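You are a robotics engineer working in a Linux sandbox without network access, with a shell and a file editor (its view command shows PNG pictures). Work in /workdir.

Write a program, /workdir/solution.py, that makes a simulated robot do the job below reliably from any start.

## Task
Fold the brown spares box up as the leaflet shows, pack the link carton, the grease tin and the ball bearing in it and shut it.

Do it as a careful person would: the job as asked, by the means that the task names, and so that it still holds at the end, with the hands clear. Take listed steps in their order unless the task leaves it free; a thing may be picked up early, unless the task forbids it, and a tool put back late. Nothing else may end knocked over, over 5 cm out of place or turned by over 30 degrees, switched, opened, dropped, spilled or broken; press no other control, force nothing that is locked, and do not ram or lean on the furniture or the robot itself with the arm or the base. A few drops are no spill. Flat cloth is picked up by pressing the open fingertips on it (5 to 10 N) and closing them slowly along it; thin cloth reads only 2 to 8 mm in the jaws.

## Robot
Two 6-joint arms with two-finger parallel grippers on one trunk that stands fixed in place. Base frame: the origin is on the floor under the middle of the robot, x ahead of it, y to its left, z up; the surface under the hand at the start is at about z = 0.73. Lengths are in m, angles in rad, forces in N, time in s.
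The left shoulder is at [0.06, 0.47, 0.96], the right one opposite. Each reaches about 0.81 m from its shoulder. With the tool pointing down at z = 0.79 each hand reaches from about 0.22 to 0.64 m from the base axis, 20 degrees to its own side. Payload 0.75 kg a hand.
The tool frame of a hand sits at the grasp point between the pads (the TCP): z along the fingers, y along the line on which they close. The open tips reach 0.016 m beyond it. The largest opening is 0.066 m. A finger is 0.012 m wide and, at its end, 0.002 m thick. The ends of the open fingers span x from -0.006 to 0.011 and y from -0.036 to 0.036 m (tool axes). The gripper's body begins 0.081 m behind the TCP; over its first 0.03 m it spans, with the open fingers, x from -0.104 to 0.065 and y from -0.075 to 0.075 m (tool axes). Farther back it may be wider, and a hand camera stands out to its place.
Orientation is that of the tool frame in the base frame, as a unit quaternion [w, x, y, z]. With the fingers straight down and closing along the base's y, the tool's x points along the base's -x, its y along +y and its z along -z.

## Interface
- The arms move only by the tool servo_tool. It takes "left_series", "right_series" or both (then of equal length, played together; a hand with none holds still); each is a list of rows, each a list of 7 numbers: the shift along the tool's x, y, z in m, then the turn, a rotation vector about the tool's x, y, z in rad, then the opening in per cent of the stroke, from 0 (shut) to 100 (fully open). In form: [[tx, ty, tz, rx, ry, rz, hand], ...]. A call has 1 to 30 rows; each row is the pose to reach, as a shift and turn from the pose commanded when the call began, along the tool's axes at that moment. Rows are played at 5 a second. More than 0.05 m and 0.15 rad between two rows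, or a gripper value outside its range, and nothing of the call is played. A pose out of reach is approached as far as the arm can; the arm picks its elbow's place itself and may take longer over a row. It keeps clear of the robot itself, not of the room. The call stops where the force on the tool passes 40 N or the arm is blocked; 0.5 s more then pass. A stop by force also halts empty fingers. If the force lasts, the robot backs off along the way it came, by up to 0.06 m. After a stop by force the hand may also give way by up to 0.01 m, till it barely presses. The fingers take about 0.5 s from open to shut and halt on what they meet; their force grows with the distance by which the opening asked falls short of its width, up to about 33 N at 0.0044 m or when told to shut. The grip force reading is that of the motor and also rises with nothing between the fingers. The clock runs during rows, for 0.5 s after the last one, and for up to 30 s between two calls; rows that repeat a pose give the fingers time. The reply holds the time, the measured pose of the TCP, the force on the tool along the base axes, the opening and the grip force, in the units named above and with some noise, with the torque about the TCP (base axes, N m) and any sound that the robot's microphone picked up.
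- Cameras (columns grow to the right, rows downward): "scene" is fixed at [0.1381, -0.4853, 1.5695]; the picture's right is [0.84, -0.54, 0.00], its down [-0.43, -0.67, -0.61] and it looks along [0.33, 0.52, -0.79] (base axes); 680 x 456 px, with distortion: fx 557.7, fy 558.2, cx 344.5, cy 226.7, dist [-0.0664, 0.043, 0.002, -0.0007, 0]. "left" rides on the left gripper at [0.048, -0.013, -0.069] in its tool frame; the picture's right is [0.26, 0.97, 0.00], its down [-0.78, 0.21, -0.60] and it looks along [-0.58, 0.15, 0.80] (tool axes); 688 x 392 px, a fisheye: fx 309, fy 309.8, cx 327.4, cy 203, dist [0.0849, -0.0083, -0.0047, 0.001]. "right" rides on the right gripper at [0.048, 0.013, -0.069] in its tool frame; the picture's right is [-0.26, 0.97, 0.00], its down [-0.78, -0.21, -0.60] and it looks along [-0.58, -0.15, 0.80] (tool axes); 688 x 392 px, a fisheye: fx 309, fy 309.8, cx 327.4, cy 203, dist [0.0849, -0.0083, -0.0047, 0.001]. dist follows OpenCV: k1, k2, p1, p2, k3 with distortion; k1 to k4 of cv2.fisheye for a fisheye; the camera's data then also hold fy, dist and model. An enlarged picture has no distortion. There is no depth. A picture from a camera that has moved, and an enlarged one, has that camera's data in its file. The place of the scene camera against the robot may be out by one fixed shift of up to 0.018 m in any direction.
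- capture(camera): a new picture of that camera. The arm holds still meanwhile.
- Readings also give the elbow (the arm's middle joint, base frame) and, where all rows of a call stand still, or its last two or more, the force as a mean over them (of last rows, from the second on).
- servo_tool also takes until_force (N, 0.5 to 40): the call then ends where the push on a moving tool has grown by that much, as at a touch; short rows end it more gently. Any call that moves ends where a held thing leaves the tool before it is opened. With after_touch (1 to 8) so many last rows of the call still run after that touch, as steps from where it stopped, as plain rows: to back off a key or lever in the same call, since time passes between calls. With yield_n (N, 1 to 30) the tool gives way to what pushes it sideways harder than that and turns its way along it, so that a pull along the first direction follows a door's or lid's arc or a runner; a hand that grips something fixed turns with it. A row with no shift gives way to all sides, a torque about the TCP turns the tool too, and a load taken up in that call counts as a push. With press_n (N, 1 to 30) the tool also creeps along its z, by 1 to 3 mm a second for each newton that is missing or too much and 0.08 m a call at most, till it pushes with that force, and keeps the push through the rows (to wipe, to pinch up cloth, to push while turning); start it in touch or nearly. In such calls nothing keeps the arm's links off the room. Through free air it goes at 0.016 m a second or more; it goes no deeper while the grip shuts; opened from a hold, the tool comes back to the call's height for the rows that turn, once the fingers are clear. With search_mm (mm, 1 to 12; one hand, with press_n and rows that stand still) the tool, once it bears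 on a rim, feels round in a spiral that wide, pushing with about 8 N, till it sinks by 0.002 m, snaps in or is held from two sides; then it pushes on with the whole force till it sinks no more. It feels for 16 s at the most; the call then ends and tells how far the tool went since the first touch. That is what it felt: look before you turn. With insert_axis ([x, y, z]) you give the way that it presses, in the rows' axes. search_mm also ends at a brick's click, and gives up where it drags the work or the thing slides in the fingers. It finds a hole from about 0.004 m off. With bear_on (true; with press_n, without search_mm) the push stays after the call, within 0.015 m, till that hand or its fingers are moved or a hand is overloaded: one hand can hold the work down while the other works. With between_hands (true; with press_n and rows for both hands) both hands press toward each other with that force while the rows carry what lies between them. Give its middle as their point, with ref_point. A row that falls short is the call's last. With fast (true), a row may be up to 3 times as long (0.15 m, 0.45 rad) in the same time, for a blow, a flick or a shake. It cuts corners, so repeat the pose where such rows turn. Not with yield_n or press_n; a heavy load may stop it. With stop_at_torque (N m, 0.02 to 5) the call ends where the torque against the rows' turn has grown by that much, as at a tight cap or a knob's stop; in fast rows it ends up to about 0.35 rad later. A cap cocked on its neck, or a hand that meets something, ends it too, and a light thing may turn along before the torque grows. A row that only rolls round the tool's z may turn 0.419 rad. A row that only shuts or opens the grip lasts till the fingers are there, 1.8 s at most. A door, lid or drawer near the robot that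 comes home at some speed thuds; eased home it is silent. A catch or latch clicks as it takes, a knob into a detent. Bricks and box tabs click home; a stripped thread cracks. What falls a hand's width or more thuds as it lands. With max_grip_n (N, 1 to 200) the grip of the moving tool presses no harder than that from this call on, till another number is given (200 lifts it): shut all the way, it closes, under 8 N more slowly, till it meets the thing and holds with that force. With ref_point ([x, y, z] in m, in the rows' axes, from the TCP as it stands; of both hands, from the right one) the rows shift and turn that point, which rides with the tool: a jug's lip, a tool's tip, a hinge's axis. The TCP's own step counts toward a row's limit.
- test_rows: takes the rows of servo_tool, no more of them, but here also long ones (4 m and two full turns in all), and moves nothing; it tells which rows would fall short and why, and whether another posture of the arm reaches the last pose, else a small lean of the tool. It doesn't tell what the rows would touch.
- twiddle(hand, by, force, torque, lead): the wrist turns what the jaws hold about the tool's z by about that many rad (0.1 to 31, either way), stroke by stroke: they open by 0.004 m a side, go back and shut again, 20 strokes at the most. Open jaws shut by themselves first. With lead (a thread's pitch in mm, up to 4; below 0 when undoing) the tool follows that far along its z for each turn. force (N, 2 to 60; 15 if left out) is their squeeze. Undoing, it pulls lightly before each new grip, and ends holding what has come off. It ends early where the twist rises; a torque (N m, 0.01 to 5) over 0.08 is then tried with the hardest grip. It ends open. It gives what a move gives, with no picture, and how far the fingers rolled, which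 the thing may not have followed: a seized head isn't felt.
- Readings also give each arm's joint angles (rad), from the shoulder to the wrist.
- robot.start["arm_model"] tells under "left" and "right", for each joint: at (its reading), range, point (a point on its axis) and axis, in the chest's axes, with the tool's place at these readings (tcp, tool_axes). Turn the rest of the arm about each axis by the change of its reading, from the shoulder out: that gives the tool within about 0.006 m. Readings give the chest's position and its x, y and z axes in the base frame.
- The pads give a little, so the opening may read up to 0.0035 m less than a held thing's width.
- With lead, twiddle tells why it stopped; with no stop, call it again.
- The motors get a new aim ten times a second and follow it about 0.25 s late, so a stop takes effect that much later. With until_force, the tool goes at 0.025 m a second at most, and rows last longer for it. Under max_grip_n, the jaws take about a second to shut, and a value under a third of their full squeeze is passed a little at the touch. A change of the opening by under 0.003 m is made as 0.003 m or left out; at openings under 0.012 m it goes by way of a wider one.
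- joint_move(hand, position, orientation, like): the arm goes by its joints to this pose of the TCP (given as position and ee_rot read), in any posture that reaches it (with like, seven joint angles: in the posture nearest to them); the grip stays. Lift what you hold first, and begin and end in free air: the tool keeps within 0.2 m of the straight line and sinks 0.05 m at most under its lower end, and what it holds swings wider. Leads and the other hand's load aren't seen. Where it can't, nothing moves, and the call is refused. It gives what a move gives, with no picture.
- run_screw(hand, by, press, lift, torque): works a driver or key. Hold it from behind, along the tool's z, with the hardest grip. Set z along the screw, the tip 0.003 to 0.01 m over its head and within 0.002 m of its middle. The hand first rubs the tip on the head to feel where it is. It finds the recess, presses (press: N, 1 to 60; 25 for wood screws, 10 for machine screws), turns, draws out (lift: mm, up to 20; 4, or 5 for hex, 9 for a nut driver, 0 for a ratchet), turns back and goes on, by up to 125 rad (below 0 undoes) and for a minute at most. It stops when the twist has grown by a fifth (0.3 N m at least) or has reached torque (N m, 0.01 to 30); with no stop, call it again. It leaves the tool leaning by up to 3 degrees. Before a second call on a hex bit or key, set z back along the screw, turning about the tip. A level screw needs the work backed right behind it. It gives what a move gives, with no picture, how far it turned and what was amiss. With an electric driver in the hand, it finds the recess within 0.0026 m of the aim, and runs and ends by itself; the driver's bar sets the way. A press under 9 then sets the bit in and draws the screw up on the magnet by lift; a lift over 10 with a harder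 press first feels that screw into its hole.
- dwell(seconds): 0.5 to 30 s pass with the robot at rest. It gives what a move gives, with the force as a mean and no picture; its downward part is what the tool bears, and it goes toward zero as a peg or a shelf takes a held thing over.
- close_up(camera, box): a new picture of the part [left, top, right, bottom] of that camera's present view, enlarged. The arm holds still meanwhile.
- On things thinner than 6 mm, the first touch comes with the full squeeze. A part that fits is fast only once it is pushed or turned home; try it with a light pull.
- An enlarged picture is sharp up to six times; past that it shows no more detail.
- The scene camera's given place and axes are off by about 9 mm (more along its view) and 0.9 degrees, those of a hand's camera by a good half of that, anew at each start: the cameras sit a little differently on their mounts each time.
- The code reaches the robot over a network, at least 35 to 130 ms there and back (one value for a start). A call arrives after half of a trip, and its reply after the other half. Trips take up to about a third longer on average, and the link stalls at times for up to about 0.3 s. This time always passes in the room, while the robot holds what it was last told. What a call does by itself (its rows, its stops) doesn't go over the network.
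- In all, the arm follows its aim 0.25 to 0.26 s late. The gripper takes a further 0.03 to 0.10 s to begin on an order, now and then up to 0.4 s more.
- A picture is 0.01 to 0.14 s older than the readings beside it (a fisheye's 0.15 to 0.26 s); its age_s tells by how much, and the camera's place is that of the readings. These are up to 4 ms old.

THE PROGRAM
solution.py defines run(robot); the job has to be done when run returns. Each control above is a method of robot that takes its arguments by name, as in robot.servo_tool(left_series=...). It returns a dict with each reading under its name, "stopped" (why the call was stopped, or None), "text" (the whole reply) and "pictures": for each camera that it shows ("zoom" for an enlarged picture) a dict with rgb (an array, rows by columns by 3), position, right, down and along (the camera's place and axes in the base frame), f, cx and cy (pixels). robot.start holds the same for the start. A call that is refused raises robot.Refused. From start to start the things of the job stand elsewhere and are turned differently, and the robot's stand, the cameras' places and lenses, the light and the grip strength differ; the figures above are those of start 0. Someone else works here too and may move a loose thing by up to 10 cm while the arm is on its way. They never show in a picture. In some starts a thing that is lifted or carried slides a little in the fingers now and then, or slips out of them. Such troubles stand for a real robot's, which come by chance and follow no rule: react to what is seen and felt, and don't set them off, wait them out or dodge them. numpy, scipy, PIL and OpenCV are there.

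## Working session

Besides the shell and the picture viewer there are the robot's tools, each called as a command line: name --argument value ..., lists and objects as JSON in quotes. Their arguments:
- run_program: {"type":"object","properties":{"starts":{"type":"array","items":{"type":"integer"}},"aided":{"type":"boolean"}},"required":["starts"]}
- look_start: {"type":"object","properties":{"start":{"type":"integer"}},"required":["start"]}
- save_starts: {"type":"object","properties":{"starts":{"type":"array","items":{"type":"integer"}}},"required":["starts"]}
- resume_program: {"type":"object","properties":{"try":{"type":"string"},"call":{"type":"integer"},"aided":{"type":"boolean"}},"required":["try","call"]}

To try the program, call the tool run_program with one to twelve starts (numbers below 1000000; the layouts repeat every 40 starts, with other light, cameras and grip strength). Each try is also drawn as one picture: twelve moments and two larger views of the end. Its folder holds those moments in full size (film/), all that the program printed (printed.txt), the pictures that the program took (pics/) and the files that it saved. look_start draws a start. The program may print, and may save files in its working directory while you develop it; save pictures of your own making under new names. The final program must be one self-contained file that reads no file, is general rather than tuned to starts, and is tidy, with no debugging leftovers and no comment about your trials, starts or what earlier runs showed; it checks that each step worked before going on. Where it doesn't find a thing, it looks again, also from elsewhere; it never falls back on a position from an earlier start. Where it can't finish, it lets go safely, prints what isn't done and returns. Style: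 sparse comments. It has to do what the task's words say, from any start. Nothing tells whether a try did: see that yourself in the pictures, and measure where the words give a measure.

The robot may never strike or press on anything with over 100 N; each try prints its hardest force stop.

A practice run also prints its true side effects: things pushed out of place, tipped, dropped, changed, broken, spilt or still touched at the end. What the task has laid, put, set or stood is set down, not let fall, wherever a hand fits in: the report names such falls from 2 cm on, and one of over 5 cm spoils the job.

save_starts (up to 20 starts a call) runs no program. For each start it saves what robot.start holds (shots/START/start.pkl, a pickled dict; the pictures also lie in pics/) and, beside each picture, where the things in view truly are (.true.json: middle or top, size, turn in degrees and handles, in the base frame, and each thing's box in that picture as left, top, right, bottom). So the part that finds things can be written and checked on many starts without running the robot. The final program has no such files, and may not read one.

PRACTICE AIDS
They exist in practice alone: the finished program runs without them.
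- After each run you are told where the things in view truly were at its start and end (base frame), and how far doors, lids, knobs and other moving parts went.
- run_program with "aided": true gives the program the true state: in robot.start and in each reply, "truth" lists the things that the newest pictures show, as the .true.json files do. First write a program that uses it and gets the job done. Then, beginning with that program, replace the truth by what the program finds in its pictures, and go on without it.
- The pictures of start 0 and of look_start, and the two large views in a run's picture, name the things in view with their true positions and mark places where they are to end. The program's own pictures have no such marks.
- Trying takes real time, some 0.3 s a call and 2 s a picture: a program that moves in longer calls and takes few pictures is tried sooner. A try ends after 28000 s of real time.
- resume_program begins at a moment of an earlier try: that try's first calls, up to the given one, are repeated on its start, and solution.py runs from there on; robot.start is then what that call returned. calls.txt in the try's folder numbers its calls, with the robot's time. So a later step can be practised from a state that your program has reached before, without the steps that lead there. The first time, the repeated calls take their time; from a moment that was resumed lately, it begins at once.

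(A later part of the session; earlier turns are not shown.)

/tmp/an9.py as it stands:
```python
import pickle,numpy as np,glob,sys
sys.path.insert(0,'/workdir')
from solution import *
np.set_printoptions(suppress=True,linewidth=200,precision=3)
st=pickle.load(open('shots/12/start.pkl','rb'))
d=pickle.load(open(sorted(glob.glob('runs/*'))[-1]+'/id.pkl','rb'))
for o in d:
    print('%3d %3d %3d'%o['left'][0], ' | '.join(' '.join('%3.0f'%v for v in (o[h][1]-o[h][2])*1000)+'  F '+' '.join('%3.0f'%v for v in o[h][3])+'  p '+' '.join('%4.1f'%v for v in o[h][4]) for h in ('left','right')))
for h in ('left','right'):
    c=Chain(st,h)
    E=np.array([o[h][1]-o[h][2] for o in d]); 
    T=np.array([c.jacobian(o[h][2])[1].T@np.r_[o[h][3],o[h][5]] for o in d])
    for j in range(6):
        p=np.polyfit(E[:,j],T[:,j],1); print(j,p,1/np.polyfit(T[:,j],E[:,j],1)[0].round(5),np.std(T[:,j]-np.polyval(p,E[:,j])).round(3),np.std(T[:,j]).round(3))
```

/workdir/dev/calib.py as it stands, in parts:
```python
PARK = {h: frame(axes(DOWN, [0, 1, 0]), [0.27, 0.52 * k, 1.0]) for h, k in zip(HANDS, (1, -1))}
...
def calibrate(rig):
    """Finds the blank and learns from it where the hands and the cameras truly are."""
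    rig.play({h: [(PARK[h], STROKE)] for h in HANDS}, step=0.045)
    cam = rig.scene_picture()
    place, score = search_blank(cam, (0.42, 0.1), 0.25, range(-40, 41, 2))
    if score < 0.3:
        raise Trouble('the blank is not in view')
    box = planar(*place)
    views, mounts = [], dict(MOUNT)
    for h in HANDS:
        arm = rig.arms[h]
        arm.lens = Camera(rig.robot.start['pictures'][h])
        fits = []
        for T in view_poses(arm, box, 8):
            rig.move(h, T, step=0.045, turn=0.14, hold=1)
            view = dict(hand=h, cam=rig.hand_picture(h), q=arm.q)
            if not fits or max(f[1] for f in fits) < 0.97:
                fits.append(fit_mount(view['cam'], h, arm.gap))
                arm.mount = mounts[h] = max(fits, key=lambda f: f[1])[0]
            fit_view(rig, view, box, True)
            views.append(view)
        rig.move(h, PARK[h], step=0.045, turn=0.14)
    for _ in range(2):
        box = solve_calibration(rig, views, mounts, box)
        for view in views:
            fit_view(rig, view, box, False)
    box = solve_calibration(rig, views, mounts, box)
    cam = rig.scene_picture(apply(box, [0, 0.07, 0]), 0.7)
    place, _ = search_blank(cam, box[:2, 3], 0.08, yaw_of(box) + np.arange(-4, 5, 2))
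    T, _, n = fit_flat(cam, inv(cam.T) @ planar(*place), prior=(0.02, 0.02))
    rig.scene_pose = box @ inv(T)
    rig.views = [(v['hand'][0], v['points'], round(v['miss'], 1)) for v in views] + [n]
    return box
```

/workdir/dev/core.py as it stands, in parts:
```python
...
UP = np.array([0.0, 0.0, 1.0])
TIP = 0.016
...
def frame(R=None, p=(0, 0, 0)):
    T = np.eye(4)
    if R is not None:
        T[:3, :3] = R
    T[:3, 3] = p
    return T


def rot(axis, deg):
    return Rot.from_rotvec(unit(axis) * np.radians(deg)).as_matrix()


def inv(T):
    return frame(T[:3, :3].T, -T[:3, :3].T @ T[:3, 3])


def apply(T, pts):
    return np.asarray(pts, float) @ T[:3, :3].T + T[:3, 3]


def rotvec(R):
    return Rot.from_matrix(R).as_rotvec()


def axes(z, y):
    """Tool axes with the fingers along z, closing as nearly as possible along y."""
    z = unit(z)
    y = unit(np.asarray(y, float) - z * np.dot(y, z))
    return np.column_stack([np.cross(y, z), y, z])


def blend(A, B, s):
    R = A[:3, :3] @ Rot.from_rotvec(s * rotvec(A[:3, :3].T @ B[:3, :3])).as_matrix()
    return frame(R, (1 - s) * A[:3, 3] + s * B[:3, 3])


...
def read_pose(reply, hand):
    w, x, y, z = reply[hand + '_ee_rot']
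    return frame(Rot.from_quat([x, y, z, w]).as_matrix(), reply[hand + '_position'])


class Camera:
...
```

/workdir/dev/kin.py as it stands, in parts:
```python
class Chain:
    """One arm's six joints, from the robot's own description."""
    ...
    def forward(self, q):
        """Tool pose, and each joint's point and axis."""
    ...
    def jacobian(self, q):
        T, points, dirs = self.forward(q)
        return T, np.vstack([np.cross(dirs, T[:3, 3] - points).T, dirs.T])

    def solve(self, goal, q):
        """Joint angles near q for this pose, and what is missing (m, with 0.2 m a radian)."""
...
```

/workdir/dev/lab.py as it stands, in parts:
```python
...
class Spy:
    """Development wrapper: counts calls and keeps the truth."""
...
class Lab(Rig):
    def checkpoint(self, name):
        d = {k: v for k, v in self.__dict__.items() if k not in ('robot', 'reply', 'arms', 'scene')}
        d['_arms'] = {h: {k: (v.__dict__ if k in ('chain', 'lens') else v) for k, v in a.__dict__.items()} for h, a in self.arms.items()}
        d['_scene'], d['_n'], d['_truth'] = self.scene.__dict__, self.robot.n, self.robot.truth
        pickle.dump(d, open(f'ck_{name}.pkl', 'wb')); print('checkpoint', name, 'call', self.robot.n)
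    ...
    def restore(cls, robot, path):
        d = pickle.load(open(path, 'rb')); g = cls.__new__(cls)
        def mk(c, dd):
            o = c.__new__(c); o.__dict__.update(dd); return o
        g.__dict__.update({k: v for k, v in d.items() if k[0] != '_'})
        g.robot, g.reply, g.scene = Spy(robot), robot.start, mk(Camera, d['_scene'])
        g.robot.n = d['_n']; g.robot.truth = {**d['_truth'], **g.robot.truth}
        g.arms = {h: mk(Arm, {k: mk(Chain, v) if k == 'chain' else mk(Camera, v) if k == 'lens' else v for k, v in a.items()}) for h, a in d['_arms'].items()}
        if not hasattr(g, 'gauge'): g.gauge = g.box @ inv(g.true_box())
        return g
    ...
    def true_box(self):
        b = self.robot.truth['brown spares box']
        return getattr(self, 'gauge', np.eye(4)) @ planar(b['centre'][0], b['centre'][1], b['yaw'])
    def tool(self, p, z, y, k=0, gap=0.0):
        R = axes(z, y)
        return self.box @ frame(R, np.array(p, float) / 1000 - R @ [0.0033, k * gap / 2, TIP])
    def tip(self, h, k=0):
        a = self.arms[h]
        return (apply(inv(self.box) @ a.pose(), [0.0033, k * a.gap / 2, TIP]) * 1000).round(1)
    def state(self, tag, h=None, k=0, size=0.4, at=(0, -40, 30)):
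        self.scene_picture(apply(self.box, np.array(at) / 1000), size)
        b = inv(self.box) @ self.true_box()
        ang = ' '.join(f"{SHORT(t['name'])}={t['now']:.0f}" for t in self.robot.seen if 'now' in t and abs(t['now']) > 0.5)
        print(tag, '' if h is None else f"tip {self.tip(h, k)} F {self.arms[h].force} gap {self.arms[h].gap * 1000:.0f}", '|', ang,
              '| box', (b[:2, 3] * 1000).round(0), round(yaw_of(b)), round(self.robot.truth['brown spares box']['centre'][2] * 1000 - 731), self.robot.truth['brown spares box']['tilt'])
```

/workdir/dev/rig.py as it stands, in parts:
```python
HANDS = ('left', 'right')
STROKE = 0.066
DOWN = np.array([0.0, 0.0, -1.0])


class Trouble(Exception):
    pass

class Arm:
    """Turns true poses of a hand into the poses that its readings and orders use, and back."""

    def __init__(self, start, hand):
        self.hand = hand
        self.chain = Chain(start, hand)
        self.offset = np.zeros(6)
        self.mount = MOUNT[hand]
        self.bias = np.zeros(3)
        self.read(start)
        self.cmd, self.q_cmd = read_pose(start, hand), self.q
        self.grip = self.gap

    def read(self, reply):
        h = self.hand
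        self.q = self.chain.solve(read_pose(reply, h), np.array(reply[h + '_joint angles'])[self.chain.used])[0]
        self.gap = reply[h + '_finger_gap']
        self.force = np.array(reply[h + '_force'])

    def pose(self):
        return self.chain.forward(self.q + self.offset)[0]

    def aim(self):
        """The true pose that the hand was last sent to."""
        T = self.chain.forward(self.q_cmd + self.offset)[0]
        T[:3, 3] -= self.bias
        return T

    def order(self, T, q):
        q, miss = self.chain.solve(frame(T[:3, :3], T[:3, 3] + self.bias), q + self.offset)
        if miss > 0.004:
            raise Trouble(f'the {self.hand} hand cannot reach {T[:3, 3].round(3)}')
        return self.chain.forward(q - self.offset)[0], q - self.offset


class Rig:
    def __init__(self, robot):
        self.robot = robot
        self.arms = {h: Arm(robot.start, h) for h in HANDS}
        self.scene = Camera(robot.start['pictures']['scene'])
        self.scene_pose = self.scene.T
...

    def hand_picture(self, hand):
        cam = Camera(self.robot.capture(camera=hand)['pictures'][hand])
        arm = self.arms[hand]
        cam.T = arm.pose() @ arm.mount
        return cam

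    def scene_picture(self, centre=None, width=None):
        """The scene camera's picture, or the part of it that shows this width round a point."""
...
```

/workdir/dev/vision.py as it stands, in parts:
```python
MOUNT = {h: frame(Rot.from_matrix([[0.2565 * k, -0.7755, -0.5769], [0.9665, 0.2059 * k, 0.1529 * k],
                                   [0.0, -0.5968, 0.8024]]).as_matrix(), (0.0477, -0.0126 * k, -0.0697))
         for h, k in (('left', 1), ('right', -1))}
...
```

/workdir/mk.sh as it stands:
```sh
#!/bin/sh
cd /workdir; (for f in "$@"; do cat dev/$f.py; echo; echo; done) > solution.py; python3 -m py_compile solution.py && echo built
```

resume_program --try "009_start12" --call 37

```text
start 12: the program ran to its end; ended at 83 s after 23 calls; force stops 0; side effects: none; picture: runs/014_start12/film.png
truly, at the start (base frame, m): brown spares box middle [0.421, 0.032, 0.731], turned -1.0 degrees; link carton middle [0.562, -0.223, 0.739], turned -148.0 degrees; brown spares box inside top [0.421, 0.034, 0.733], turned -1.0 degrees; grease tin middle [0.316, -0.218, 0.739], turned 109.0 degrees; ball bearing middle [0.461, -0.201, 0.739], turned -28.0 degrees; brown spares box left side middle [0.314, 0.034, 0.731], turned to 0.0 degrees (shut 90.0, open 0.0); brown spares box left back ear middle [0.316, 0.145, 0.731], turned to 0.0 degrees (shut 90.0, open 0.0); brown spares box back wall middle [0.423, 0.144, 0.731], turned to -0.0 degrees (shut 90.0, open 0.0); wheel fork middle [0.404, -0.439, 0.751], turned -88.0 degrees; brown spares box left front ear middle [0.312, -0.078, 0.731], turned to -0.0 degrees (shut 90.0, open 0.0); brown spares box left lid wing middle [0.329, 0.255, 0.731], turned to 0.0 degrees (shut 90.0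, open 0.0); brown spares box inner wall middle [0.417, -0.136, 0.731], turned to 0.0 degrees (shut 90.0, open 0.0); brown spares box front wall middle [0.418, -0.08, 0.731], turned to -0.0 degrees (shut 90.0, open 0.0); brown spares box lid middle [0.425, 0.25, 0.731], turned to 0.0 degrees (shut 90.0, open 0.0); wheel fork middle [0.274, -0.437, 0.751], turned -92.0 degrees; wheel fork middle [0.404, -0.509, 0.751], turned -93.0 degrees
truly, at the end (base frame, m): brown spares box middle [0.421, 0.032, 0.731], turned -1.0 degrees; link carton middle [0.562, -0.223, 0.739], turned -148.0 degrees; brown spares box inside top [0.421, 0.034, 0.733], turned -1.0 degrees; grease tin middle [0.316, -0.218, 0.739], turned 109.0 degrees; ball bearing middle [0.461, -0.201, 0.739], turned -28.0 degrees; brown spares box lid flap middle [0.427, 0.352, 0.731], turned to 0.0 degrees (shut 90.0, open 0.0); brown spares box inner wall middle [0.417, -0.136, 0.731], turned to 0.0 degrees (shut 90.0, open 0.0); brown spares box wall top middle [0.418, -0.108, 0.731], turned to -0.0 degrees (shut 90.0, open 0.0); brown spares box lid middle [0.425, 0.25, 0.731], turned to 0.0 degrees (shut 90.0, open 0.0); brown spares box front wall middle [0.418, -0.08, 0.731], turned to -0.0 degrees (shut 90.0, open 0.0); brown spares box left front ear middle [0.312, -0.078, 0.731], turned to -0.0 degrees (shut 90.0, open 0.0); brown spares box left lid wing middle [0.329, 0.255, 0.731], turned to 0.0 degrees (shut 90.0, open 0.0); brown spares box right lid wing middle [0.522, 0.252, 0.731], turned to 0.0 degrees (shut 90.0, open 0.0); wheel fork middle [0.404, -0.439, 0.751], turned -88.0 degrees; brown spares box right front ear middle [0.525, -0.083, 0.731], turned to -0.0 degrees (shut 90.0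, open 0.0); wheel fork middle [0.274, -0.437, 0.751], turned -92.0 degrees
truly, parts that move: brown spares box left side turns from 90 (shut) to 0 (open) degrees: 0 at the start, 0 to 0 on the way, 0 at the end; brown spares box left back ear turns from 90 (shut) to 0 (open) degrees: 0 at the start, 0 to 0 on the way, 0 at the end; brown spares box back wall turns from 90 (shut) to 0 (open) degrees: -0 at the start, -0 to -0 on the way, -0 at the end; brown spares box left front ear turns from 90 (shut) to 0 (open) degrees: -0 at the start, -0 to -0 on the way, -0 at the end; brown spares box left lid wing turns from 90 (shut) to 0 (open) degrees: 0 at the start, 0 to 0 on the way, 0 at the end; brown spares box inner wall turns from 90 (shut) to 0 (open) degrees: 0 at the start, 0 to 0 on the way, 0 at the end; brown spares box front wall turns from 90 (shut) to 0 (open) degrees: -0 at the start, -0 to -0 on the way, -0 at the end; brown spares box lid turns from 90 (shut) to 0 (open) degrees: 0 at the start, 0 to 0 on the way, 0 at the end
```

```bash
cd /workdir && python3 /tmp/an9.py
```

```text
  0   0   5  -1  -4   1 -31  -6  18  F  -2   1   2  p -19.7 370.5  5.0 |  -1   9   9  24   2 -29  F  -0  -1   1  p -39.9 -258.9  7.4
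  0   0   0   0   5   0 -26 -15  20  F  -6   3  12  p -19.7 370.8  3.4 |  -3   7  10  10  -3  -8  F  -2  -0   2  p -41.3 -257.1  2.2
  0   0  -4   3  16  -1 -25 -23  16  F -10   4  21  p -19.3 371.0  3.2 |  -1  15   7  13  -8  -8  F  -5  -3  12  p -41.3 -257.6  0.9
  0   0  -8   4  27  -3 -21 -31   9  F -14   6  32  p -19.1 371.1  3.1 |   2  26   4  14 -16  -7  F  -7  -7  20  p -41.1 -257.5  0.9
  4   0  -8   6  32 -17 -28 -28  19  F -16   5  32  p -19.1 371.0  3.1 |  -3  31  -8   5 -12  -2  F -10  -7  23  p -41.1 -257.5  0.9
  0   0  -8   6  26  -2 -25 -35  14  F -12   7  32  p -19.1 371.1  3.1 |   3  24   8  17 -23 -13  F  -8  -6  22  p -41.1 -257.6  0.9
 -4   0  -8   6  23   6 -27 -32  15  F  -8   6  29  p -19.3 371.1  3.3 |   7  22  12  12 -16  -9  F  -3  -4  19  p -41.1 -257.6  1.0
 -8   0  -8   5  22   9 -37 -21  18  F  -3   2  25  p -19.4 371.0  3.4 |  11  20  17   6  -9  -3  F  -2  -3  18  p -41.3 -257.6  1.2
-12   0  -8   1  20  17 -36 -15  13  F   2   2  18  p -19.6 370.7  3.5 |  14  18  23  11  -4  -9  F   2  -1  14  p -41.4 -257.7  1.3
 -4   0  -8   2  29  -5 -36 -14  23  F  -8   4  23  p -19.4 370.7  3.4 |   4  26   5   2  -3   0  F  -4  -4  16  p -41.4 -257.5  1.2
  0   4  -8  -6  29  -8 -37 -25  22  F -11   3  28  p -19.4 370.6  3.3 |  -9  26   5   4  -5 -11  F  -7  -2  17  p -41.3 -257.5  1.0
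  0   8  -8 -16  29  -8 -41 -23  16  F -10  -0  26  p -19.4 370.6  3.3 | -18  22  14   8  -9 -15  F  -5   0  15  p -41.4 -257.3  1.1
  0  12  -8 -27  28  -8 -44 -23  11  F  -9  -1  26  p -19.4 370.5  3.4 | -24  19  19  -5  -9  -3  F  -1   4  14  p -41.4 -257.4  1.2
  0  16  -8 -37  27  -6 -48 -25   9  F  -9  -5  24  p -19.5 370.4  3.5 | -35  17  24  -2  -6 -13  F   2   8  11  p -41.6 -257.3  1.2
  0   4  -8  -4  26  -4 -33 -34  23  F -11   2  29  p -19.4 370.8  3.3 |  -7  26   4  -2  -6   1  F  -4   0  15  p -41.3 -257.5  1.1
  0  -4  -8  19  25  -3 -28 -38  27  F -12   7  33  p -19.2 371.1  3.1 |  11  31  -9  -0  -6   9  F  -9  -9  22  p -40.9 -257.5  0.9
  0  -8  -8  29  26  -2 -20 -39  20  F -13   9  32  p -19.0 371.1  3.0 |  20  33 -12   9 -13   2  F -12 -12  25  p -40.8 -257.6  0.8
  0   0  -8   6  26  -2 -26 -33   7  F -12   5  30  p -19.0 370.9  3.0 |   3  25   5  12 -18  -7  F  -9  -8  25  p -40.9 -257.5  0.9
  0   0  -4   4  14  -0 -30 -27  18  F  -8   3  22  p -19.3 370.7  3.2 |   2  14   7   2 -11   2  F  -5  -2  14  p -41.3 -257.5  1.0
  0   0   0   3   4   1 -35 -19  24  F  -2   1  10  p -19.6 370.6  3.4 |  -0   4   7  -2  -0  -0  F  -2   0   6  p -41.5 -257.6  1.0
  0   0  20  -1 -18   3 -34  -2  22  F   2   1  -4  p -20.7 370.6 15.6 |  -1 -20  13   8  -2  -1  F   0   0  -3  p -44.3 -259.7 12.5
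0 [-63.906  -0.556] -71.12375533428165 0.288 0.904
1 [-190.603   -2.341] -215.51724137931035 0.862 2.537
2 [-163.075    0.157] -231.48148148148147 0.71 1.307
3 [-52.231  -1.675] -61.2369871402327 0.156 0.407
4 [-104.316   -0.37 ] -141.24293785310735 0.6 1.173
5 [-6.384  0.211] -28.121484814398197 0.062 0.07
0 [-60.001   0.136] -67.11409395973155 0.255 0.783
1 [-163.547   -1.478] -217.86492374727666 1.094 2.189
2 [-156.094    0.818] -202.020202020202 0.772 1.618
3 [-26.799   0.366] -92.50693802035153 0.296 0.351
4 [-86.861   0.315] -186.56716417910448 0.571 0.781
5 [0.414 0.038] 106.26992561105207 0.051 0.051
```

```bash
cd /workdir && cp dev/rig.py dev/rig2.py && python3 - <<'EOF'
s=open('dev/rig.py').read()
a=s.index('class Arm'); b=s.index('    def hand_picture')
new='''class Arm:
    """Turns true poses of a hand into the poses that its readings and orders use, and back."""

    def __init__(self, start, hand):
        self.hand = hand
        self.chain = Chain(start, hand)
        self.offset, self.lean, self.trim = np.zeros((3, 6))
        self.play, self.lags = PLAY, []
        self.mount = MOUNT[hand]
        self.read(start)
        self.resume(start)
        self.grip = self.gap

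    def read(self, reply):
        h = self.hand
        self.q = self.chain.solve(read_pose(reply, h), np.array(reply[h + '_joint angles'])[self.chain.used])[0]
        self.gap = reply[h + '_finger_gap']
        self.force = np.array(reply[h + '_force'])

    def resume(self, reply):
        self.cmd, self.q_cmd, self.goal, self.push = read_pose(reply, self.hand), self.q, self.pose(), np.zeros(3)

    def pose(self):
        return self.chain.forward(self.q + self.offset)[0]

    def orders(self, rows):
        """For rows of true pose, opening and push: what to ask of the soft joints, with a lead for their friction."""
        out, lean = [], self.lean
        q = last = self.q + self.offset
        for T, gap, push in rows:
            q, miss = self.chain.solve(T, q)
            if miss > 0.004:
                raise Trouble(f'the {self.hand} hand cannot reach {T[:3, 3].round(3)}')
            want = q + self.chain.jacobian(q)[1][:3].T @ push / STIFFNESS
            lean, last = np.clip(lean + (want - last) / 0.002, -1, 1), want
            q_cmd = want - self.offset + self.trim + self.play * lean
            out.append(dict(cmd=self.chain.forward(q_cmd)[0], q_cmd=q_cmd, lean=lean, goal=T, grip=gap, push=push))
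        return out

    def learn(self):
        """After a move in free air: fits each joint's sag and friction to the lags seen so far."""
        self.lags.append((self.lean, self.q_cmd - self.q))
        lean, lag = np.array(self.lags).transpose(1, 2, 0)
        weight = (np.abs(lean) > 0.95) * np.maximum(0.85 ** np.arange(len(self.lags))[::-1], 0.25)
        fits = [np.linalg.solve((A * w) @ A.T + np.diag([0.5, 1.0]), (A * w) @ e + [0, p])
                for A, w, e, p in zip(np.stack([np.ones_like(lean), lean], 1), weight, lag, PLAY)]
        self.trim, self.play = np.array(fits).T


class Rig:
    def __init__(self, robot):
        self.robot = robot
        self.arms = {h: Arm(robot.start, h) for h in HANDS}
        self.scene = Camera(robot.start['pictures']['scene'])
        self.scene_pose = self.scene.T
        self.reply = robot.start

    def take(self, reply):
        self.reply = reply
        for arm in self.arms.values():
            arm.read(reply)

    def anchor(self, hand):
        """Gives the present order once more in absolute terms, so that later shifts count from a known pose."""
        arm = self.arms[hand]
        x, y, z, w = Rot.from_matrix(arm.cmd[:3, :3]).as_quat().tolist()
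        self.take(self.robot.joint_move(hand=hand, position=arm.cmd[:3, 3].tolist(), orientation=[w, x, y, z],
                                        like=self.reply[hand + '_joint angles']))

    def play(self, paths, step=0.025, turn=0.1, hold=0, free=False, **options):
        """Moves the hands through equally long lists of (true pose, opening in m, push in N)."""
        rows = {h: [(self.arms[h].goal, self.arms[h].grip, self.arms[h].push)] for h in paths}
        for goals in zip(*paths.values()):
            n = 1
            for h, (B, *_) in zip(paths, goals):
                A = rows[h][-1][0]
                n = max(n, np.linalg.norm(A[:3, 3] - B[:3, 3]) / step, np.linalg.norm(rotvec(A[:3, :3].T @ B[:3, :3])) / turn)
            n = int(np.ceil(n - 0.02))
            for h, (B, gap, push) in zip(paths, goals):
                A, was, pushed = rows[h][-1]
                gap, push = was if gap is None else gap, np.zeros(3) if push is None else np.array(push, float)
                rows[h] += [(blend(A, B, s), was + (gap - was) * s, pushed + (push - pushed) * s) for s in np.arange(1, n + 1) / n]
        orders = {h: self.arms[h].orders(rows[h][1:]) for h in paths}
        orders = {h: o + o[-1:] * hold for h, o in orders.items()}
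        for first in range(0, len(orders[h]), 30):
            series = {}
            for h in paths:
                steps = [(inv(self.arms[h].cmd) @ o['cmd'], o['grip']) for o in orders[h][first:first + 30]]
                series[h + '_series'] = [[*D[:3, 3].tolist(), *rotvec(D[:3, :3]).tolist(), float(np.clip(100 * gap / STROKE, 0, 100))]
                                         for D, gap in steps]
            reply = self.robot.servo_tool(**series, **options)
            for h in paths:
                vars(self.arms[h]).update(orders[h][first:first + 30][-1])
            self.take(reply)
            if reply['stopped']:
                for h in paths:
                    self.arms[h].resume(reply)
                raise Trouble(reply['stopped'])
        if free:
            for h in paths:
                self.arms[h].learn()

    def move(self, hand, *goals, gap=None, push=None, **options):
        self.play({hand: [g if isinstance(g, tuple) else (g, gap, push) for g in goals]}, **options)

    def settle(self, hand, T, gap=None, tolerance=0.0015, tries=2, **options):
        """Goes to a pose in free air and takes out what the arm lags."""
        arm = self.arms[hand]
        self.move(hand, T, gap=gap, free=True, **options)
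        for _ in range(tries):
            if np.linalg.norm(T[:3, 3] - arm.pose()[:3, 3]) < tolerance:
                break
            arm.trim = arm.trim + 0.6 * (arm.chain.solve(T, arm.q)[0] - arm.q - arm.offset)
            self.move(hand, T)

'''
s=s[:a]+new+s[b:]
s=s.replace("DOWN = np.array([0.0, 0.0, -1.0])\n","DOWN = np.array([0.0, 0.0, -1.0])\nSTIFFNESS = np.array([68.0, 240.0, 220.0, 60.0, 130.0, 30.0])\nPLAY = np.array([0.005, 0.010, 0.006, 0.004, 0.004, 0.005])\n")
open('dev/rig.py','w').write(s)
s=open('dev/calib.py').read()
s=s.replace("rig.play({h: [(PARK[h], STROKE)] for h in HANDS}, step=0.045)\n","rig.play({h: [(PARK[h], STROKE, None)] for h in HANDS}, step=0.035)\n    for h in HANDS:\n        rig.anchor(h)\n")
s=s.replace("rig.move(h, T, step=0.045, turn=0.14, hold=1)","rig.move(h, T, step=0.035, turn=0.12, hold=1, free=True)").replace("rig.move(h, PARK[h], step=0.045, turn=0.14)","rig.move(h, PARK[h], step=0.035, turn=0.12, free=True)")
s=s.replace("    rig.views = ","    for arm in rig.arms.values():\n        arm.goal = arm.pose()\n    rig.views = ")
open('dev/calib.py','w').write(s)
EOF
cat dev/e5.py; cat > dev/e10.py <<'EOF'
def run(robot):
    g = Lab(Spy(robot))
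    g.box = calibrate(g)
    g.gauge = g.box @ inv(g.true_box())
    print(g.views, (g.gauge[:3, 3] * 1000).round(1))
    for h in HANDS:
        a = g.arms[h]; print(h, 'trim', (a.trim * 1000).round(), 'play', (a.play * 1000).round())
        print(np.array([np.r_[l, e * 1000] for l, e in a.lags]).round().astype(int))
    g.checkpoint('cal')
    rng = np.random.default_rng(1)
    t = np.radians(35)
    for i in range(14):
        d = rng.uniform(-1, 1, 3) * [20, 20, 15] * (1 if i % 2 else 2)
        P = {'right': g.tool(np.r_[0, -130, 70] + d, [0, np.sin(t), -np.cos(t)], [-1, 0, 0]), 'left': g.tool(np.r_[0, 130, 70] + d, [0, -np.sin(t), -np.cos(t)], [1, 0, 0])}
        g.play({h: [(P[h], None, None)] for h in HANDS}, step=0.01 if i else 0.03, free=True)
        print(*[((g.arms[h].pose()[:3, 3] - P[h][:3, 3]) * 1000).round(1) for h in HANDS])
    for h in HANDS:
        a = g.arms[h]; print(h, 'trim', (a.trim * 1000).round(), 'play', (a.play * 1000).round())
EOF
./mk.sh core model vision kin rig calib lab e10
```

```text
def run(robot):
    g = Lab(Spy(robot))
    g.box = calibrate(g)
    print(g.views); print(g.box[:2, 3], yaw_of(g.box))
    for a in g.arms.values(): print(np.degrees(a.offset).round(1))
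    print(os.getcwd(), os.path.exists('/workdir/NOTES.md'))
    g.checkpoint('cal')
built
```

run_program --starts '[12]' --aided true

```text
start 12: the program ran to its end; ended at 86 s after 53 calls; force stops 0; side effects: none; picture: runs/015_start12/film.png
truly, at the start (base frame, m): brown spares box middle [0.421, 0.032, 0.731], turned -1.0 degrees; link carton middle [0.562, -0.223, 0.739], turned -148.0 degrees; brown spares box inside top [0.421, 0.034, 0.733], turned -1.0 degrees; grease tin middle [0.316, -0.218, 0.739], turned 109.0 degrees; ball bearing middle [0.461, -0.201, 0.739], turned -28.0 degrees; brown spares box left side middle [0.314, 0.034, 0.731], turned to 0.0 degrees (shut 90.0, open 0.0); brown spares box left back ear middle [0.316, 0.145, 0.731], turned to 0.0 degrees (shut 90.0, open 0.0); brown spares box back wall middle [0.423, 0.144, 0.731], turned to -0.0 degrees (shut 90.0, open 0.0); wheel fork middle [0.404, -0.439, 0.751], turned -88.0 degrees; brown spares box left front ear middle [0.312, -0.078, 0.731], turned to -0.0 degrees (shut 90.0, open 0.0); brown spares box left lid wing middle [0.329, 0.255, 0.731], turned to 0.0 degrees (shut 90.0, open 0.0); brown spares box inner wall middle [0.417, -0.136, 0.731], turned to 0.0 degrees (shut 90.0, open 0.0); brown spares box front wall middle [0.418, -0.08, 0.731], turned to -0.0 degrees (shut 90.0, open 0.0); brown spares box lid middle [0.425, 0.25, 0.731], turned to 0.0 degrees (shut 90.0, open 0.0); wheel fork middle [0.274, -0.437, 0.751], turned -92.0 degrees; wheel fork middle [0.404, -0.509, 0.751], turned -93.0 degrees
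truly, at the end (base frame, m): brown spares box middle [0.421, 0.032, 0.731], turned -1.0 degrees; link carton middle [0.562, -0.223, 0.739], turned -148.0 degrees; brown spares box inside top [0.421, 0.034, 0.733], turned -1.0 degrees; grease tin middle [0.316, -0.218, 0.739], turned 109.0 degrees; ball bearing middle [0.461, -0.201, 0.739], turned -28.0 degrees; brown spares box wall top middle [0.418, -0.108, 0.731], turned to -0.0 degrees (shut 90.0, open 0.0); brown spares box front wall middle [0.418, -0.08, 0.731], turned to -0.0 degrees (shut 90.0, open 0.0); brown spares box back wall middle [0.423, 0.144, 0.731], turned to -0.0 degrees (shut 90.0, open 0.0); brown spares box inner wall middle [0.417, -0.136, 0.731], turned to 0.0 degrees (shut 90.0, open 0.0); brown spares box lid middle [0.425, 0.25, 0.731], turned to 0.0 degrees (shut 90.0, open 0.0); brown spares box left front ear middle [0.312, -0.078, 0.731], turned to -0.0 degrees (shut 90.0, open 0.0); brown spares box left back ear middle [0.316, 0.145, 0.731], turned to 0.0 degrees (shut 90.0, open 0.0); brown spares box left lid wing middle [0.329, 0.255, 0.731], turned to 0.0 degrees (shut 90.0, open 0.0); brown spares box right front ear middle [0.525, -0.083, 0.731], turned to -0.0 degrees (shut 90.0, open 0.0); brown spares box right back ear middle [0.529, 0.141, 0.731], turned to 0.0 degrees (shut 90.0, open 0.0); brown spares box right lid wing middle [0.522, 0.252, 0.731], turned to 0.0 degrees (shut 90.0, open 0.0)
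truly, parts that move: brown spares box left side turns from 90 (shut) to 0 (open) degrees: 0 at the start, 0 to 0 on the way, 0 at the end; brown spares box left back ear turns from 90 (shut) to 0 (open) degrees: 0 at the start, 0 to 0 on the way, 0 at the end; brown spares box back wall turns from 90 (shut) to 0 (open) degrees: -0 at the start, -0 to -0 on the way, -0 at the end; brown spares box left front ear turns from 90 (shut) to 0 (open) degrees: -0 at the start, -0 to -0 on the way, -0 at the end; brown spares box left lid wing turns from 90 (shut) to 0 (open) degrees: 0 at the start, 0 to 0 on the way, 0 at the end; brown spares box inner wall turns from 90 (shut) to 0 (open) degrees: 0 at the start, 0 to 0 on the way, 0 at the end; brown spares box front wall turns from 90 (shut) to 0 (open) degrees: -0 at the start, -0 to -0 on the way, -0 at the end; brown spares box lid turns from 90 (shut) to 0 (open) degrees: 0 at the start, 0 to 0 on the way, 0 at the end
[('l', 138, np.float64(4.3)), ('l', 184, np.float64(3.6)), ('l', 158, np.float64(4.2)), ('l', 117, np.float64(3.3)), ('l', 154, np.float64(3.4)), ('l', 148, np.float64(2.3)), ('l', 202, np.float64(4.7)), ('l', 171, np.float64(8.4)), ('r', 146, np.float64(2.6)), ('r', 226, np.float64(5.5)), ('r', 137, np.float64(6.6)), ('r', 154, np.float64(4.5)), ('r', 150, np.float64(2.2)), ('r', 144, np.float64(6.0)), ('r', 167, np.float64(2.5)), ('r', 137, np.float64(4.8)), 280] [ 7.9 -0.3  0. ]
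left trim [ -1.  -8. -10.   1.  -0.   1.] play [ 6.  7. 12.  3.  5.  6.]
[[  1   1  -1   1   1   1   0  -7 -23   6   8   0]
 [ -1   1   1   1   1  -1  -1  -4   1   8   0  -4]
 [  1   1  -1  -1  -1  -1   6  -5 -15  -5  -5  -4]
 [  1   1  -1   1   1   1   3   1 -34   4  16   8]
 [ -1  -1   1   1  -1  -1  -9 -16   4   9  -7  -9]
 [ -1   1  -1  -1   1   1  -3  -3 -15   3  -4   8]
 [  1   1   1  -1  -1   1   6  -6   2  -7  -5  11]
 [  1   1  -1   1   1   1   5  -6 -26  -2   4   6]
 [ -1   1  -1  -1   1  -1 -10   2 -23   2   6  -6]]
right trim [ -2. -14. -10.   1.  -0.  -2.] play [ 4. 10. 13.  4.  6.  7.]
[[  1   1  -1   1   1  -1  -2  -7 -19   5   2  -8]
 [ -1  -1   1   1   1  -1  -8 -21   1   4   8  -7]
 [ -1   1  -1  -1   1   1  -4  -8 -25   1   4   5]
 [ -1  -1   1   1  -1   1  -4 -35   5   9  -3   2]
 [  1   1  -1  -1   1  -1  -1  -8 -22  -7   7  -6]
 [ -1   1   1   1  -1  -1  -4 -15   9   9 -11  -5]
 [  1  -1   1  -1   1   1   7 -25  -3  -6   8   6]
 [  1   1  -1   1   1   1   1  -5 -29   0   8   5]
 [ -1   1  -1  -1   1  -1  -9   3 -25   2   7 -14]]
checkpoint cal call 39
[ 0.5  1.  -1.7] [ 2.4 -0.7 -0.4]
[ 0.2  0.9 -0.5] [-1.2 -1.6 -4.4]
[ 0.4  0.3 -1.5] [1.2 0.7 1.1]
[-1.   1.1 -6.8] [-0.3  0.1 -2.8]
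[-0.4  1.7 -1.8] [0.2 0.6 0.3]
[ 0.5  0.8 -1.7] [-1.2 -0.9 -2. ]
[ 1.1  1.5 -4.7] [ 1.1 -2.7 -2.5]
[ 1.5 -0.5  0.6] [ 0.5 -0.2 -1.8]
[-0.   0.4 -0.8] [-1.3 -0.6 -1.2]
[-1.4 -0.3 -2.3] [ 2.3 -1.2 -1.9]
[ 0.3  0.9 -1.2] [ 0.2 -1.  -1.5]
[-1.9  1.6 -3.3] [-0.2 -0.3 -0.7]
[ 0.4 -0.  -0.6] [-1.3 -0.7 -1.6]
[ 1.  -0.6  2.2] [-0.1 -0.3 -0.2]
left trim [  1. -17.  -7.   3.  -1.  -1.] play [ 5. 12.  9.  4.  3.  5.]
right trim [ -1. -18.  -8.   3.   1.  -1.] play [ 4. 11. 10.  5.  2.  7.]
```

```bash
cd /workdir && python3 - <<'EOF'
s=open('dev/lab.py').read()
a=s.index('    def tool('); b=s.index('    def state(')
s=s[:a]+'''    def tool(self, p, z, y, k=0, gap=0.0):
        R = axes(z, y)
        return self.box @ frame(R, np.array(p, float) / 1000 + UP * 0.00485 * abs(R[2, 0]) - R @ [0.0033, k * gap / 2, TIP])
    def tip(self, h, k=0):
        a = self.arms[h]; T = inv(self.box) @ a.pose()
        return ((apply(T, [0.0033, k * a.gap / 2, TIP]) - UP * 0.00485 * abs(T[2, 0])) * 1000).round(1)
    def touch(self, h, T, force, over=0.003, gap=None):
        """T: the expected pose of contact."""
        lift = lambda d: frame(p=UP * d) @ T
        self.settle(h, lift(0.007), gap=gap)
        self.move(h, lift(-over), step=0.004, hold=1)
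        C = self.arms[h].pose()
        if force: self.move(h, C, push=DOWN * force, hold=1)
        return C
'''+s[b:]
s=s.replace("        self.scene_picture(apply(self.box, np.array(at) / 1000), size)\n","        self.scene_picture(apply(self.box, np.array(at) / 1000), size)\n")
open('dev/lab.py','w').write(s)
s=open('dev/rig.py').read()
s=s.replace("self.lags.append((self.lean, self.q_cmd - self.q))\n        lean, lag = ","self.lags.append((self.lean, self.q_cmd - self.q, self.q))\n        lean, lag, _ = ")
open('dev/rig.py','w').write(s)
s=open('dev/lab.py').read()
s=s.replace("        if not hasattr(g, 'gauge')","        for a in g.arms.values(): a.lags = [l if len(l) == 3 else (*l, np.zeros(6)) for l in a.lags]\n        if not hasattr(g, 'gauge')")
open('dev/lab.py','w').write(s)
EOF
cat > dev/e7.py <<'EOF'
def run(robot):
    g = Lab.restore(robot, '/workdir/runs/015_start12/ck_cal.pkl')
    t = np.radians(45)
    zr, yr = [0, np.sin(t), -np.cos(t)], [-1, 0, 0]
    H = lambda z: g.tool([0, -60, z], zr, yr)
    g.move('right', H(100), free=True); g.touch('right', H(3), 12)
    print(g.tip('right', 1), g.tip('right', -1), g.arms['right'].force)
    t = np.radians(30)
    R = rot([0, 1, 0], -10)
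    zl, yl = R @ [0, -np.sin(t), -np.cos(t)], R @ [1, 0, 0]
    P = lambda x, z, gap=0.066: g.tool([x, 10, z], zl, yl, -1, gap)
    g.move('left', P(-136, 100), free=True); g.touch('left', P(-136, 0), 0)
    z0 = g.tip('left', -1)[2]; print(g.tip('left', -1), g.arms['left'].force)
    g.checkpoint('a')
    S = lambda tag: g.state(tag, 'left', -1, 0.35, (-60, 0, 20))
    g.move('left', P(-136, z0), hold=1); print(g.tip('left', -1), g.arms['left'].force)
    g.move('left', P(-130, z0), push=g.box[:3, 0] * 3, step=0.003, hold=1); S('edge')
    for th in (8, 16, 30, 60, 90):
        a = np.radians(th)
        g.move('left', P(-81.5 - 49 * np.cos(a), z0 + 49 * np.sin(a)), push=g.box[:3, 0] * (3 if th < 20 else 0), step=0.006, hold=1); S(th)
    g.move('left', P(-130, 40, 0.066), gap=0.066, step=0.01); S('released')
    g.checkpoint('b')
EOF
./mk.sh core model vision kin rig calib lab e7
```

```text
built
```

resume_program --try "015_start12" --call 39 --aided true

```text
start 12: the program ran to its end; ended at 92 s after 24 calls; force stops 0; side effects: spares box is still touched; picture: runs/016_start12/film.png
truly, at the start (base frame, m): brown spares box middle [0.421, 0.032, 0.731], turned -1.0 degrees; link carton middle [0.562, -0.223, 0.739], turned -148.0 degrees; brown spares box inside top [0.421, 0.034, 0.733], turned -1.0 degrees; grease tin middle [0.316, -0.218, 0.739], turned 109.0 degrees; ball bearing middle [0.461, -0.201, 0.739], turned -28.0 degrees; brown spares box left side middle [0.314, 0.034, 0.731], turned to 0.0 degrees (shut 90.0, open 0.0); brown spares box left back ear middle [0.316, 0.145, 0.731], turned to 0.0 degrees (shut 90.0, open 0.0); brown spares box back wall middle [0.423, 0.144, 0.731], turned to -0.0 degrees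 (shut 90.0, open 0.0); wheel fork middle [0.404, -0.439, 0.751], turned -88.0 degrees; brown spares box left front ear middle [0.312, -0.078, 0.731], turned to -0.0 degrees (shut 90.0, open 0.0); brown spares box left lid wing middle [0.329, 0.255, 0.731], turned to 0.0 degrees (shut 90.0, open 0.0); brown spares box inner wall middle [0.417, -0.136, 0.731], turned to 0.0 degrees (shut 90.0, open 0.0); brown spares box front wall middle [0.418, -0.08, 0.731], turned to -0.0 degrees (shut 90.0, open 0.0); brown spares box lid middle [0.425, 0.25, 0.731], turned to 0.0 degrees (shut 90.0, open 0.0); wheel fork middle [0.274, -0.437, 0.751], turned -92.0 degrees; wheel fork middle [0.404, -0.509, 0.751], turned -93.0 degrees
truly, at the end (base frame, m): brown spares box middle [0.422, 0.033, 0.731], turned -1.0 degrees; link carton middle [0.562, -0.223, 0.739], turned -148.0 degrees; brown spares box inside top [0.422, 0.035, 0.733], turned -1.0 degrees; grease tin middle [0.316, -0.218, 0.739], turned 109.0 degrees; ball bearing middle [0.461, -0.201, 0.739], turned -28.0 degrees; brown spares box front wall middle [0.42, -0.079, 0.732], turned to 0.0 degrees (shut 90.0, open 0.0); brown spares box left side middle [0.315, 0.035, 0.732], turned to 0.4 degrees (shut 90.0, open 0.0); brown spares box wall top middle [0.419, -0.107, 0.732], turned to -0.0 degrees (shut 90.0, open 0.0); brown spares box inner wall middle [0.418, -0.135, 0.732], turned to -0.0 degrees (shut 90.0, open 0.0); brown spares box left back ear middle [0.318, 0.147, 0.732], turned to 0.0 degrees (shut 90.0, open 0.0); brown spares box right front ear middle [0.526, -0.081, 0.732], turned to 0.0 degrees (shut 90.0, open 0.0); brown spares box left front ear middle [0.313, -0.077, 0.732], turned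 to 0.0 degrees (shut 90.0, open 0.0); brown spares box right side middle [0.528, 0.031, 0.732], turned to 0.0 degrees (shut 90.0, open 0.0); brown spares box back wall middle [0.424, 0.145, 0.731], turned to -0.0 degrees (shut 90.0, open 0.0); brown spares box right back ear middle [0.531, 0.142, 0.732], turned to 0.0 degrees (shut 90.0, open 0.0); brown spares box left lid wing middle [0.33, 0.257, 0.732], turned to 0.0 degrees (shut 90.0, open 0.0)
truly, parts that move: brown spares box left side turns from 90 (shut) to 0 (open) degrees: 0 at the start, 0 to 0.4 on the way, 0.4 at the end; brown spares box left back ear turns from 90 (shut) to 0 (open) degrees: 0 at the start, 0 to 0 on the way, 0 at the end; brown spares box back wall turns from 90 (shut) to 0 (open) degrees: -0 at the start, -0 to -0 on the way, -0 at the end; brown spares box left front ear turns from 90 (shut) to 0 (open) degrees: -0 at the start, -0 to -0 on the way, 0 at the end; brown spares box left lid wing turns from 90 (shut) to 0 (open) degrees: 0 at the start, 0 to 0 on the way, 0 at the end; brown spares box inner wall turns from 90 (shut) to 0 (open) degrees: 0 at the start, 0 to 0 on the way, -0 at the end; brown spares box front wall turns from 90 (shut) to 0 (open) degrees: -0 at the start, -0 to -0 on the way, 0 at the end; brown spares box lid turns from 90 (shut) to 0 (open) degrees: 0 at the start, 0 to 0 on the way, -0 at the end
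[-29.6 -57.5   2.8] [ 35.9 -57.8   3.1] [ 2.7  2.1 14.9]
[-133.8    8.     1. ] [-3.   7.1 10.4]
checkpoint a call 48
[-134.7    9.3    1. ] [ 2.9 -3.4  0.7]
edge tip [-130.1    9.7    0.9] F [-6.3  2.2  4.8] gap 66 |  | box [1. 1.] 0 0 0
8 tip [-129.7   10.3    0.9] F [-0.5 -4.7 -2.6] gap 66 |  | box [1. 1.] 0 0 0
16 tip [-123.4   19.3    5. ] F [ 0.2 -0.5 -2.3] gap 66 |  | box [1. 1.] 0 0 0
30 tip [-124.9   11.6   17.5] F [ 0.4  0.6 -2.5] gap 66 |  | box [1. 1.] 0 0 0
60 tip [-107.7   11.6   36.7] F [ 0.1 -0.8 -1. ] gap 66 |  | box [1. 1.] 0 0 0
90 tip [-81.3  11.1  48.5] F [-2.8  2.5  0.5] gap 66 |  | box [1. 1.] 0 0 0
released tip [-131.6   13.5   32.2] F [ 2.6 -3.3 -1.8] gap 66 |  | box [1. 1.] 0 0 0
checkpoint b call 63
```

```bash
cd /workdir && cat > dev/e11.py <<'EOF'
def run(robot):
    g = Lab.restore(robot, '/workdir/runs/016_start12/ck_a.pkl')
    t = np.radians(30)
    R = rot([0, 1, 0], -10)
    zl, yl = R @ [0, -np.sin(t), -np.cos(t)], R @ [1, 0, 0]
    P = lambda x, z, gap=0.066: g.tool([x, 10, z], zl, yl, -1, gap)
    z0 = 1.0
    X = g.box[:3, 0]
    S = lambda tag: g.state(tag, 'left', -1, 0.2, (-110, 0, 10))
    g.move('left', P(-136, z0), hold=1)
    g.move('right', g.arms['right'].goal, push=DOWN * 18 - X * 5)
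    g.move('left', P(-130, z0), push=X * 10, step=0.003, hold=1); S('edge')
    for up in (2, 4, 6, 8):
        g.move('left', P(-130, z0), push=X * 10 + UP * up, hold=1); S(up)
    for th in (16, 30):
        a = np.radians(th)
        g.move('left', P(-81.5 - 49 * np.cos(a), z0 + 49 * np.sin(a)), push=X * 8 + UP * 4, step=0.004, hold=1); S(th)
EOF
./mk.sh core model vision kin rig calib lab e11
```

```text
built
```

resume_program --try "016_start12" --call 48 --aided true

```text
start 12: the program ran to its end; ended at 91 s after 16 calls; force stops 0; side effects: spares box is still touched; picture: runs/017_start12/film.png
truly, at the start (base frame, m): brown spares box middle [0.421, 0.032, 0.731], turned -1.0 degrees; link carton middle [0.562, -0.223, 0.739], turned -148.0 degrees; brown spares box inside top [0.421, 0.034, 0.733], turned -1.0 degrees; grease tin middle [0.316, -0.218, 0.739], turned 109.0 degrees; ball bearing middle [0.461, -0.201, 0.739], turned -28.0 degrees; brown spares box left side middle [0.314, 0.034, 0.731], turned to 0.0 degrees (shut 90.0, open 0.0); brown spares box left back ear middle [0.316, 0.145, 0.731], turned to 0.0 degrees (shut 90.0, open 0.0); brown spares box back wall middle [0.423, 0.144, 0.731], turned to -0.0 degrees (shut 90.0, open 0.0); wheel fork middle [0.404, -0.439, 0.751], turned -88.0 degrees; brown spares box left front ear middle [0.312, -0.078, 0.731], turned to -0.0 degrees (shut 90.0, open 0.0); brown spares box left lid wing middle [0.329, 0.255, 0.731], turned to 0.0 degrees (shut 90.0, open 0.0); brown spares box inner wall middle [0.417, -0.136, 0.731], turned to 0.0 degrees (shut 90.0, open 0.0); brown spares box front wall middle [0.418, -0.08, 0.731], turned to -0.0 degrees (shut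 90.0, open 0.0); brown spares box lid middle [0.425, 0.25, 0.731], turned to 0.0 degrees (shut 90.0, open 0.0); wheel fork middle [0.274, -0.437, 0.751], turned -92.0 degrees; wheel fork middle [0.404, -0.509, 0.751], turned -93.0 degrees
truly, at the end (base frame, m): brown spares box middle [0.426, 0.031, 0.731], turned -3.0 degrees; link carton middle [0.562, -0.223, 0.739], turned -148.0 degrees; brown spares box inside top [0.426, 0.033, 0.733], turned -3.0 degrees; grease tin middle [0.316, -0.218, 0.739], turned 109.0 degrees; ball bearing middle [0.461, -0.201, 0.739], turned -28.0 degrees; brown spares box front wall middle [0.421, -0.081, 0.732], turned to 0.0 degrees (shut 90.0, open 0.0); brown spares box left side middle [0.319, 0.036, 0.732], turned to 0.1 degrees (shut 90.0, open 0.0); brown spares box wall top middle [0.419, -0.109, 0.732], turned to -0.0 degrees (shut 90.0, open 0.0); brown spares box inner wall middle [0.418, -0.137, 0.732], turned to -0.0 degrees (shut 90.0, open 0.0); brown spares box left back ear middle [0.324, 0.147, 0.732], turned to 0.0 degrees (shut 90.0, open 0.0); brown spares box right front ear middle [0.527, -0.086, 0.732], turned to 0.0 degrees (shut 90.0, open 0.0); brown spares box left front ear middle [0.314, -0.076, 0.732], turned to 0.0 degrees (shut 90.0, open 0.0); brown spares box back wall middle [0.431, 0.143, 0.731], turned to 0.0 degrees (shut 90.0, open 0.0); brown spares box right side middle [0.532, 0.026, 0.732], turned to 0.0 degrees (shut 90.0, open 0.0); brown spares box left lid wing middle [0.339, 0.257, 0.732], turned to 0.0 degrees (shut 90.0, open 0.0); brown spares box right back ear middle [0.537, 0.137, 0.732], turned to 0.0 degrees (shut 90.0, open 0.0)
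truly, parts that move: brown spares box left side turns from 90 (shut) to 0 (open) degrees: 0 at the start, 0 to 2.1 on the way, 0.1 at the end; brown spares box left back ear turns from 90 (shut) to 0 (open) degrees: 0 at the start, 0 to 0 on the way, 0 at the end; brown spares box back wall turns from 90 (shut) to 0 (open) degrees: -0 at the start, -0 to -0 on the way, 0 at the end; brown spares box left front ear turns from 90 (shut) to 0 (open) degrees: -0 at the start, -0 to -0 on the way, 0 at the end; brown spares box left lid wing turns from 90 (shut) to 0 (open) degrees: 0 at the start, 0 to 0 on the way, 0 at the end; brown spares box inner wall turns from 90 (shut) to 0 (open) degrees: 0 at the start, 0 to 0 on the way, -0 at the end; brown spares box front wall turns from 90 (shut) to 0 (open) degrees: -0 at the start, -0 to -0 on the way, 0 at the end; brown spares box lid turns from 90 (shut) to 0 (open) degrees: 0 at the start, 0 to 0 on the way, 0 at the end
edge tip [-128.9   12.3    1.9] F [-13.5   6.2   3.4] gap 66 | Lside=1 | box [2. 1.] -1 0 0
2 tip [-128.5   12.3    1.9] F [-13.8   5.4   0.8] gap 66 | Lside=1 | box [2. 1.] -1 0 0
4 tip [-128.    12.2    1.9] F [-14.8   7.4   0.3] gap 66 | Lside=1 | box [2. 0.] -1 0 0
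6 tip [-127.8   12.1    2.2] F [-14.9   6.8   0. ] gap 66 | Lside=1 | box [2. 0.] -1 0 0
8 tip [-126.6   11.7    2.8] F [-13.7   6.8  -0.1] gap 66 | Lside=2 | box [ 4. -1.] -1 0 0
16 tip [-108.1   20.    14.1] F [ 0.9 -2.  -0.9] gap 66 |  | box [ 5. -1.] -2 0 0
30 tip [-97.4  18.3  28.7] F [-0.6  0.  -1.8] gap 66 |  | box [ 5. -1.] -2 0 0
```

```bash
cd /workdir && python3 mont.py - 0,1,3,4,5,6 3 600 zoom
```

```text
(no output)
```

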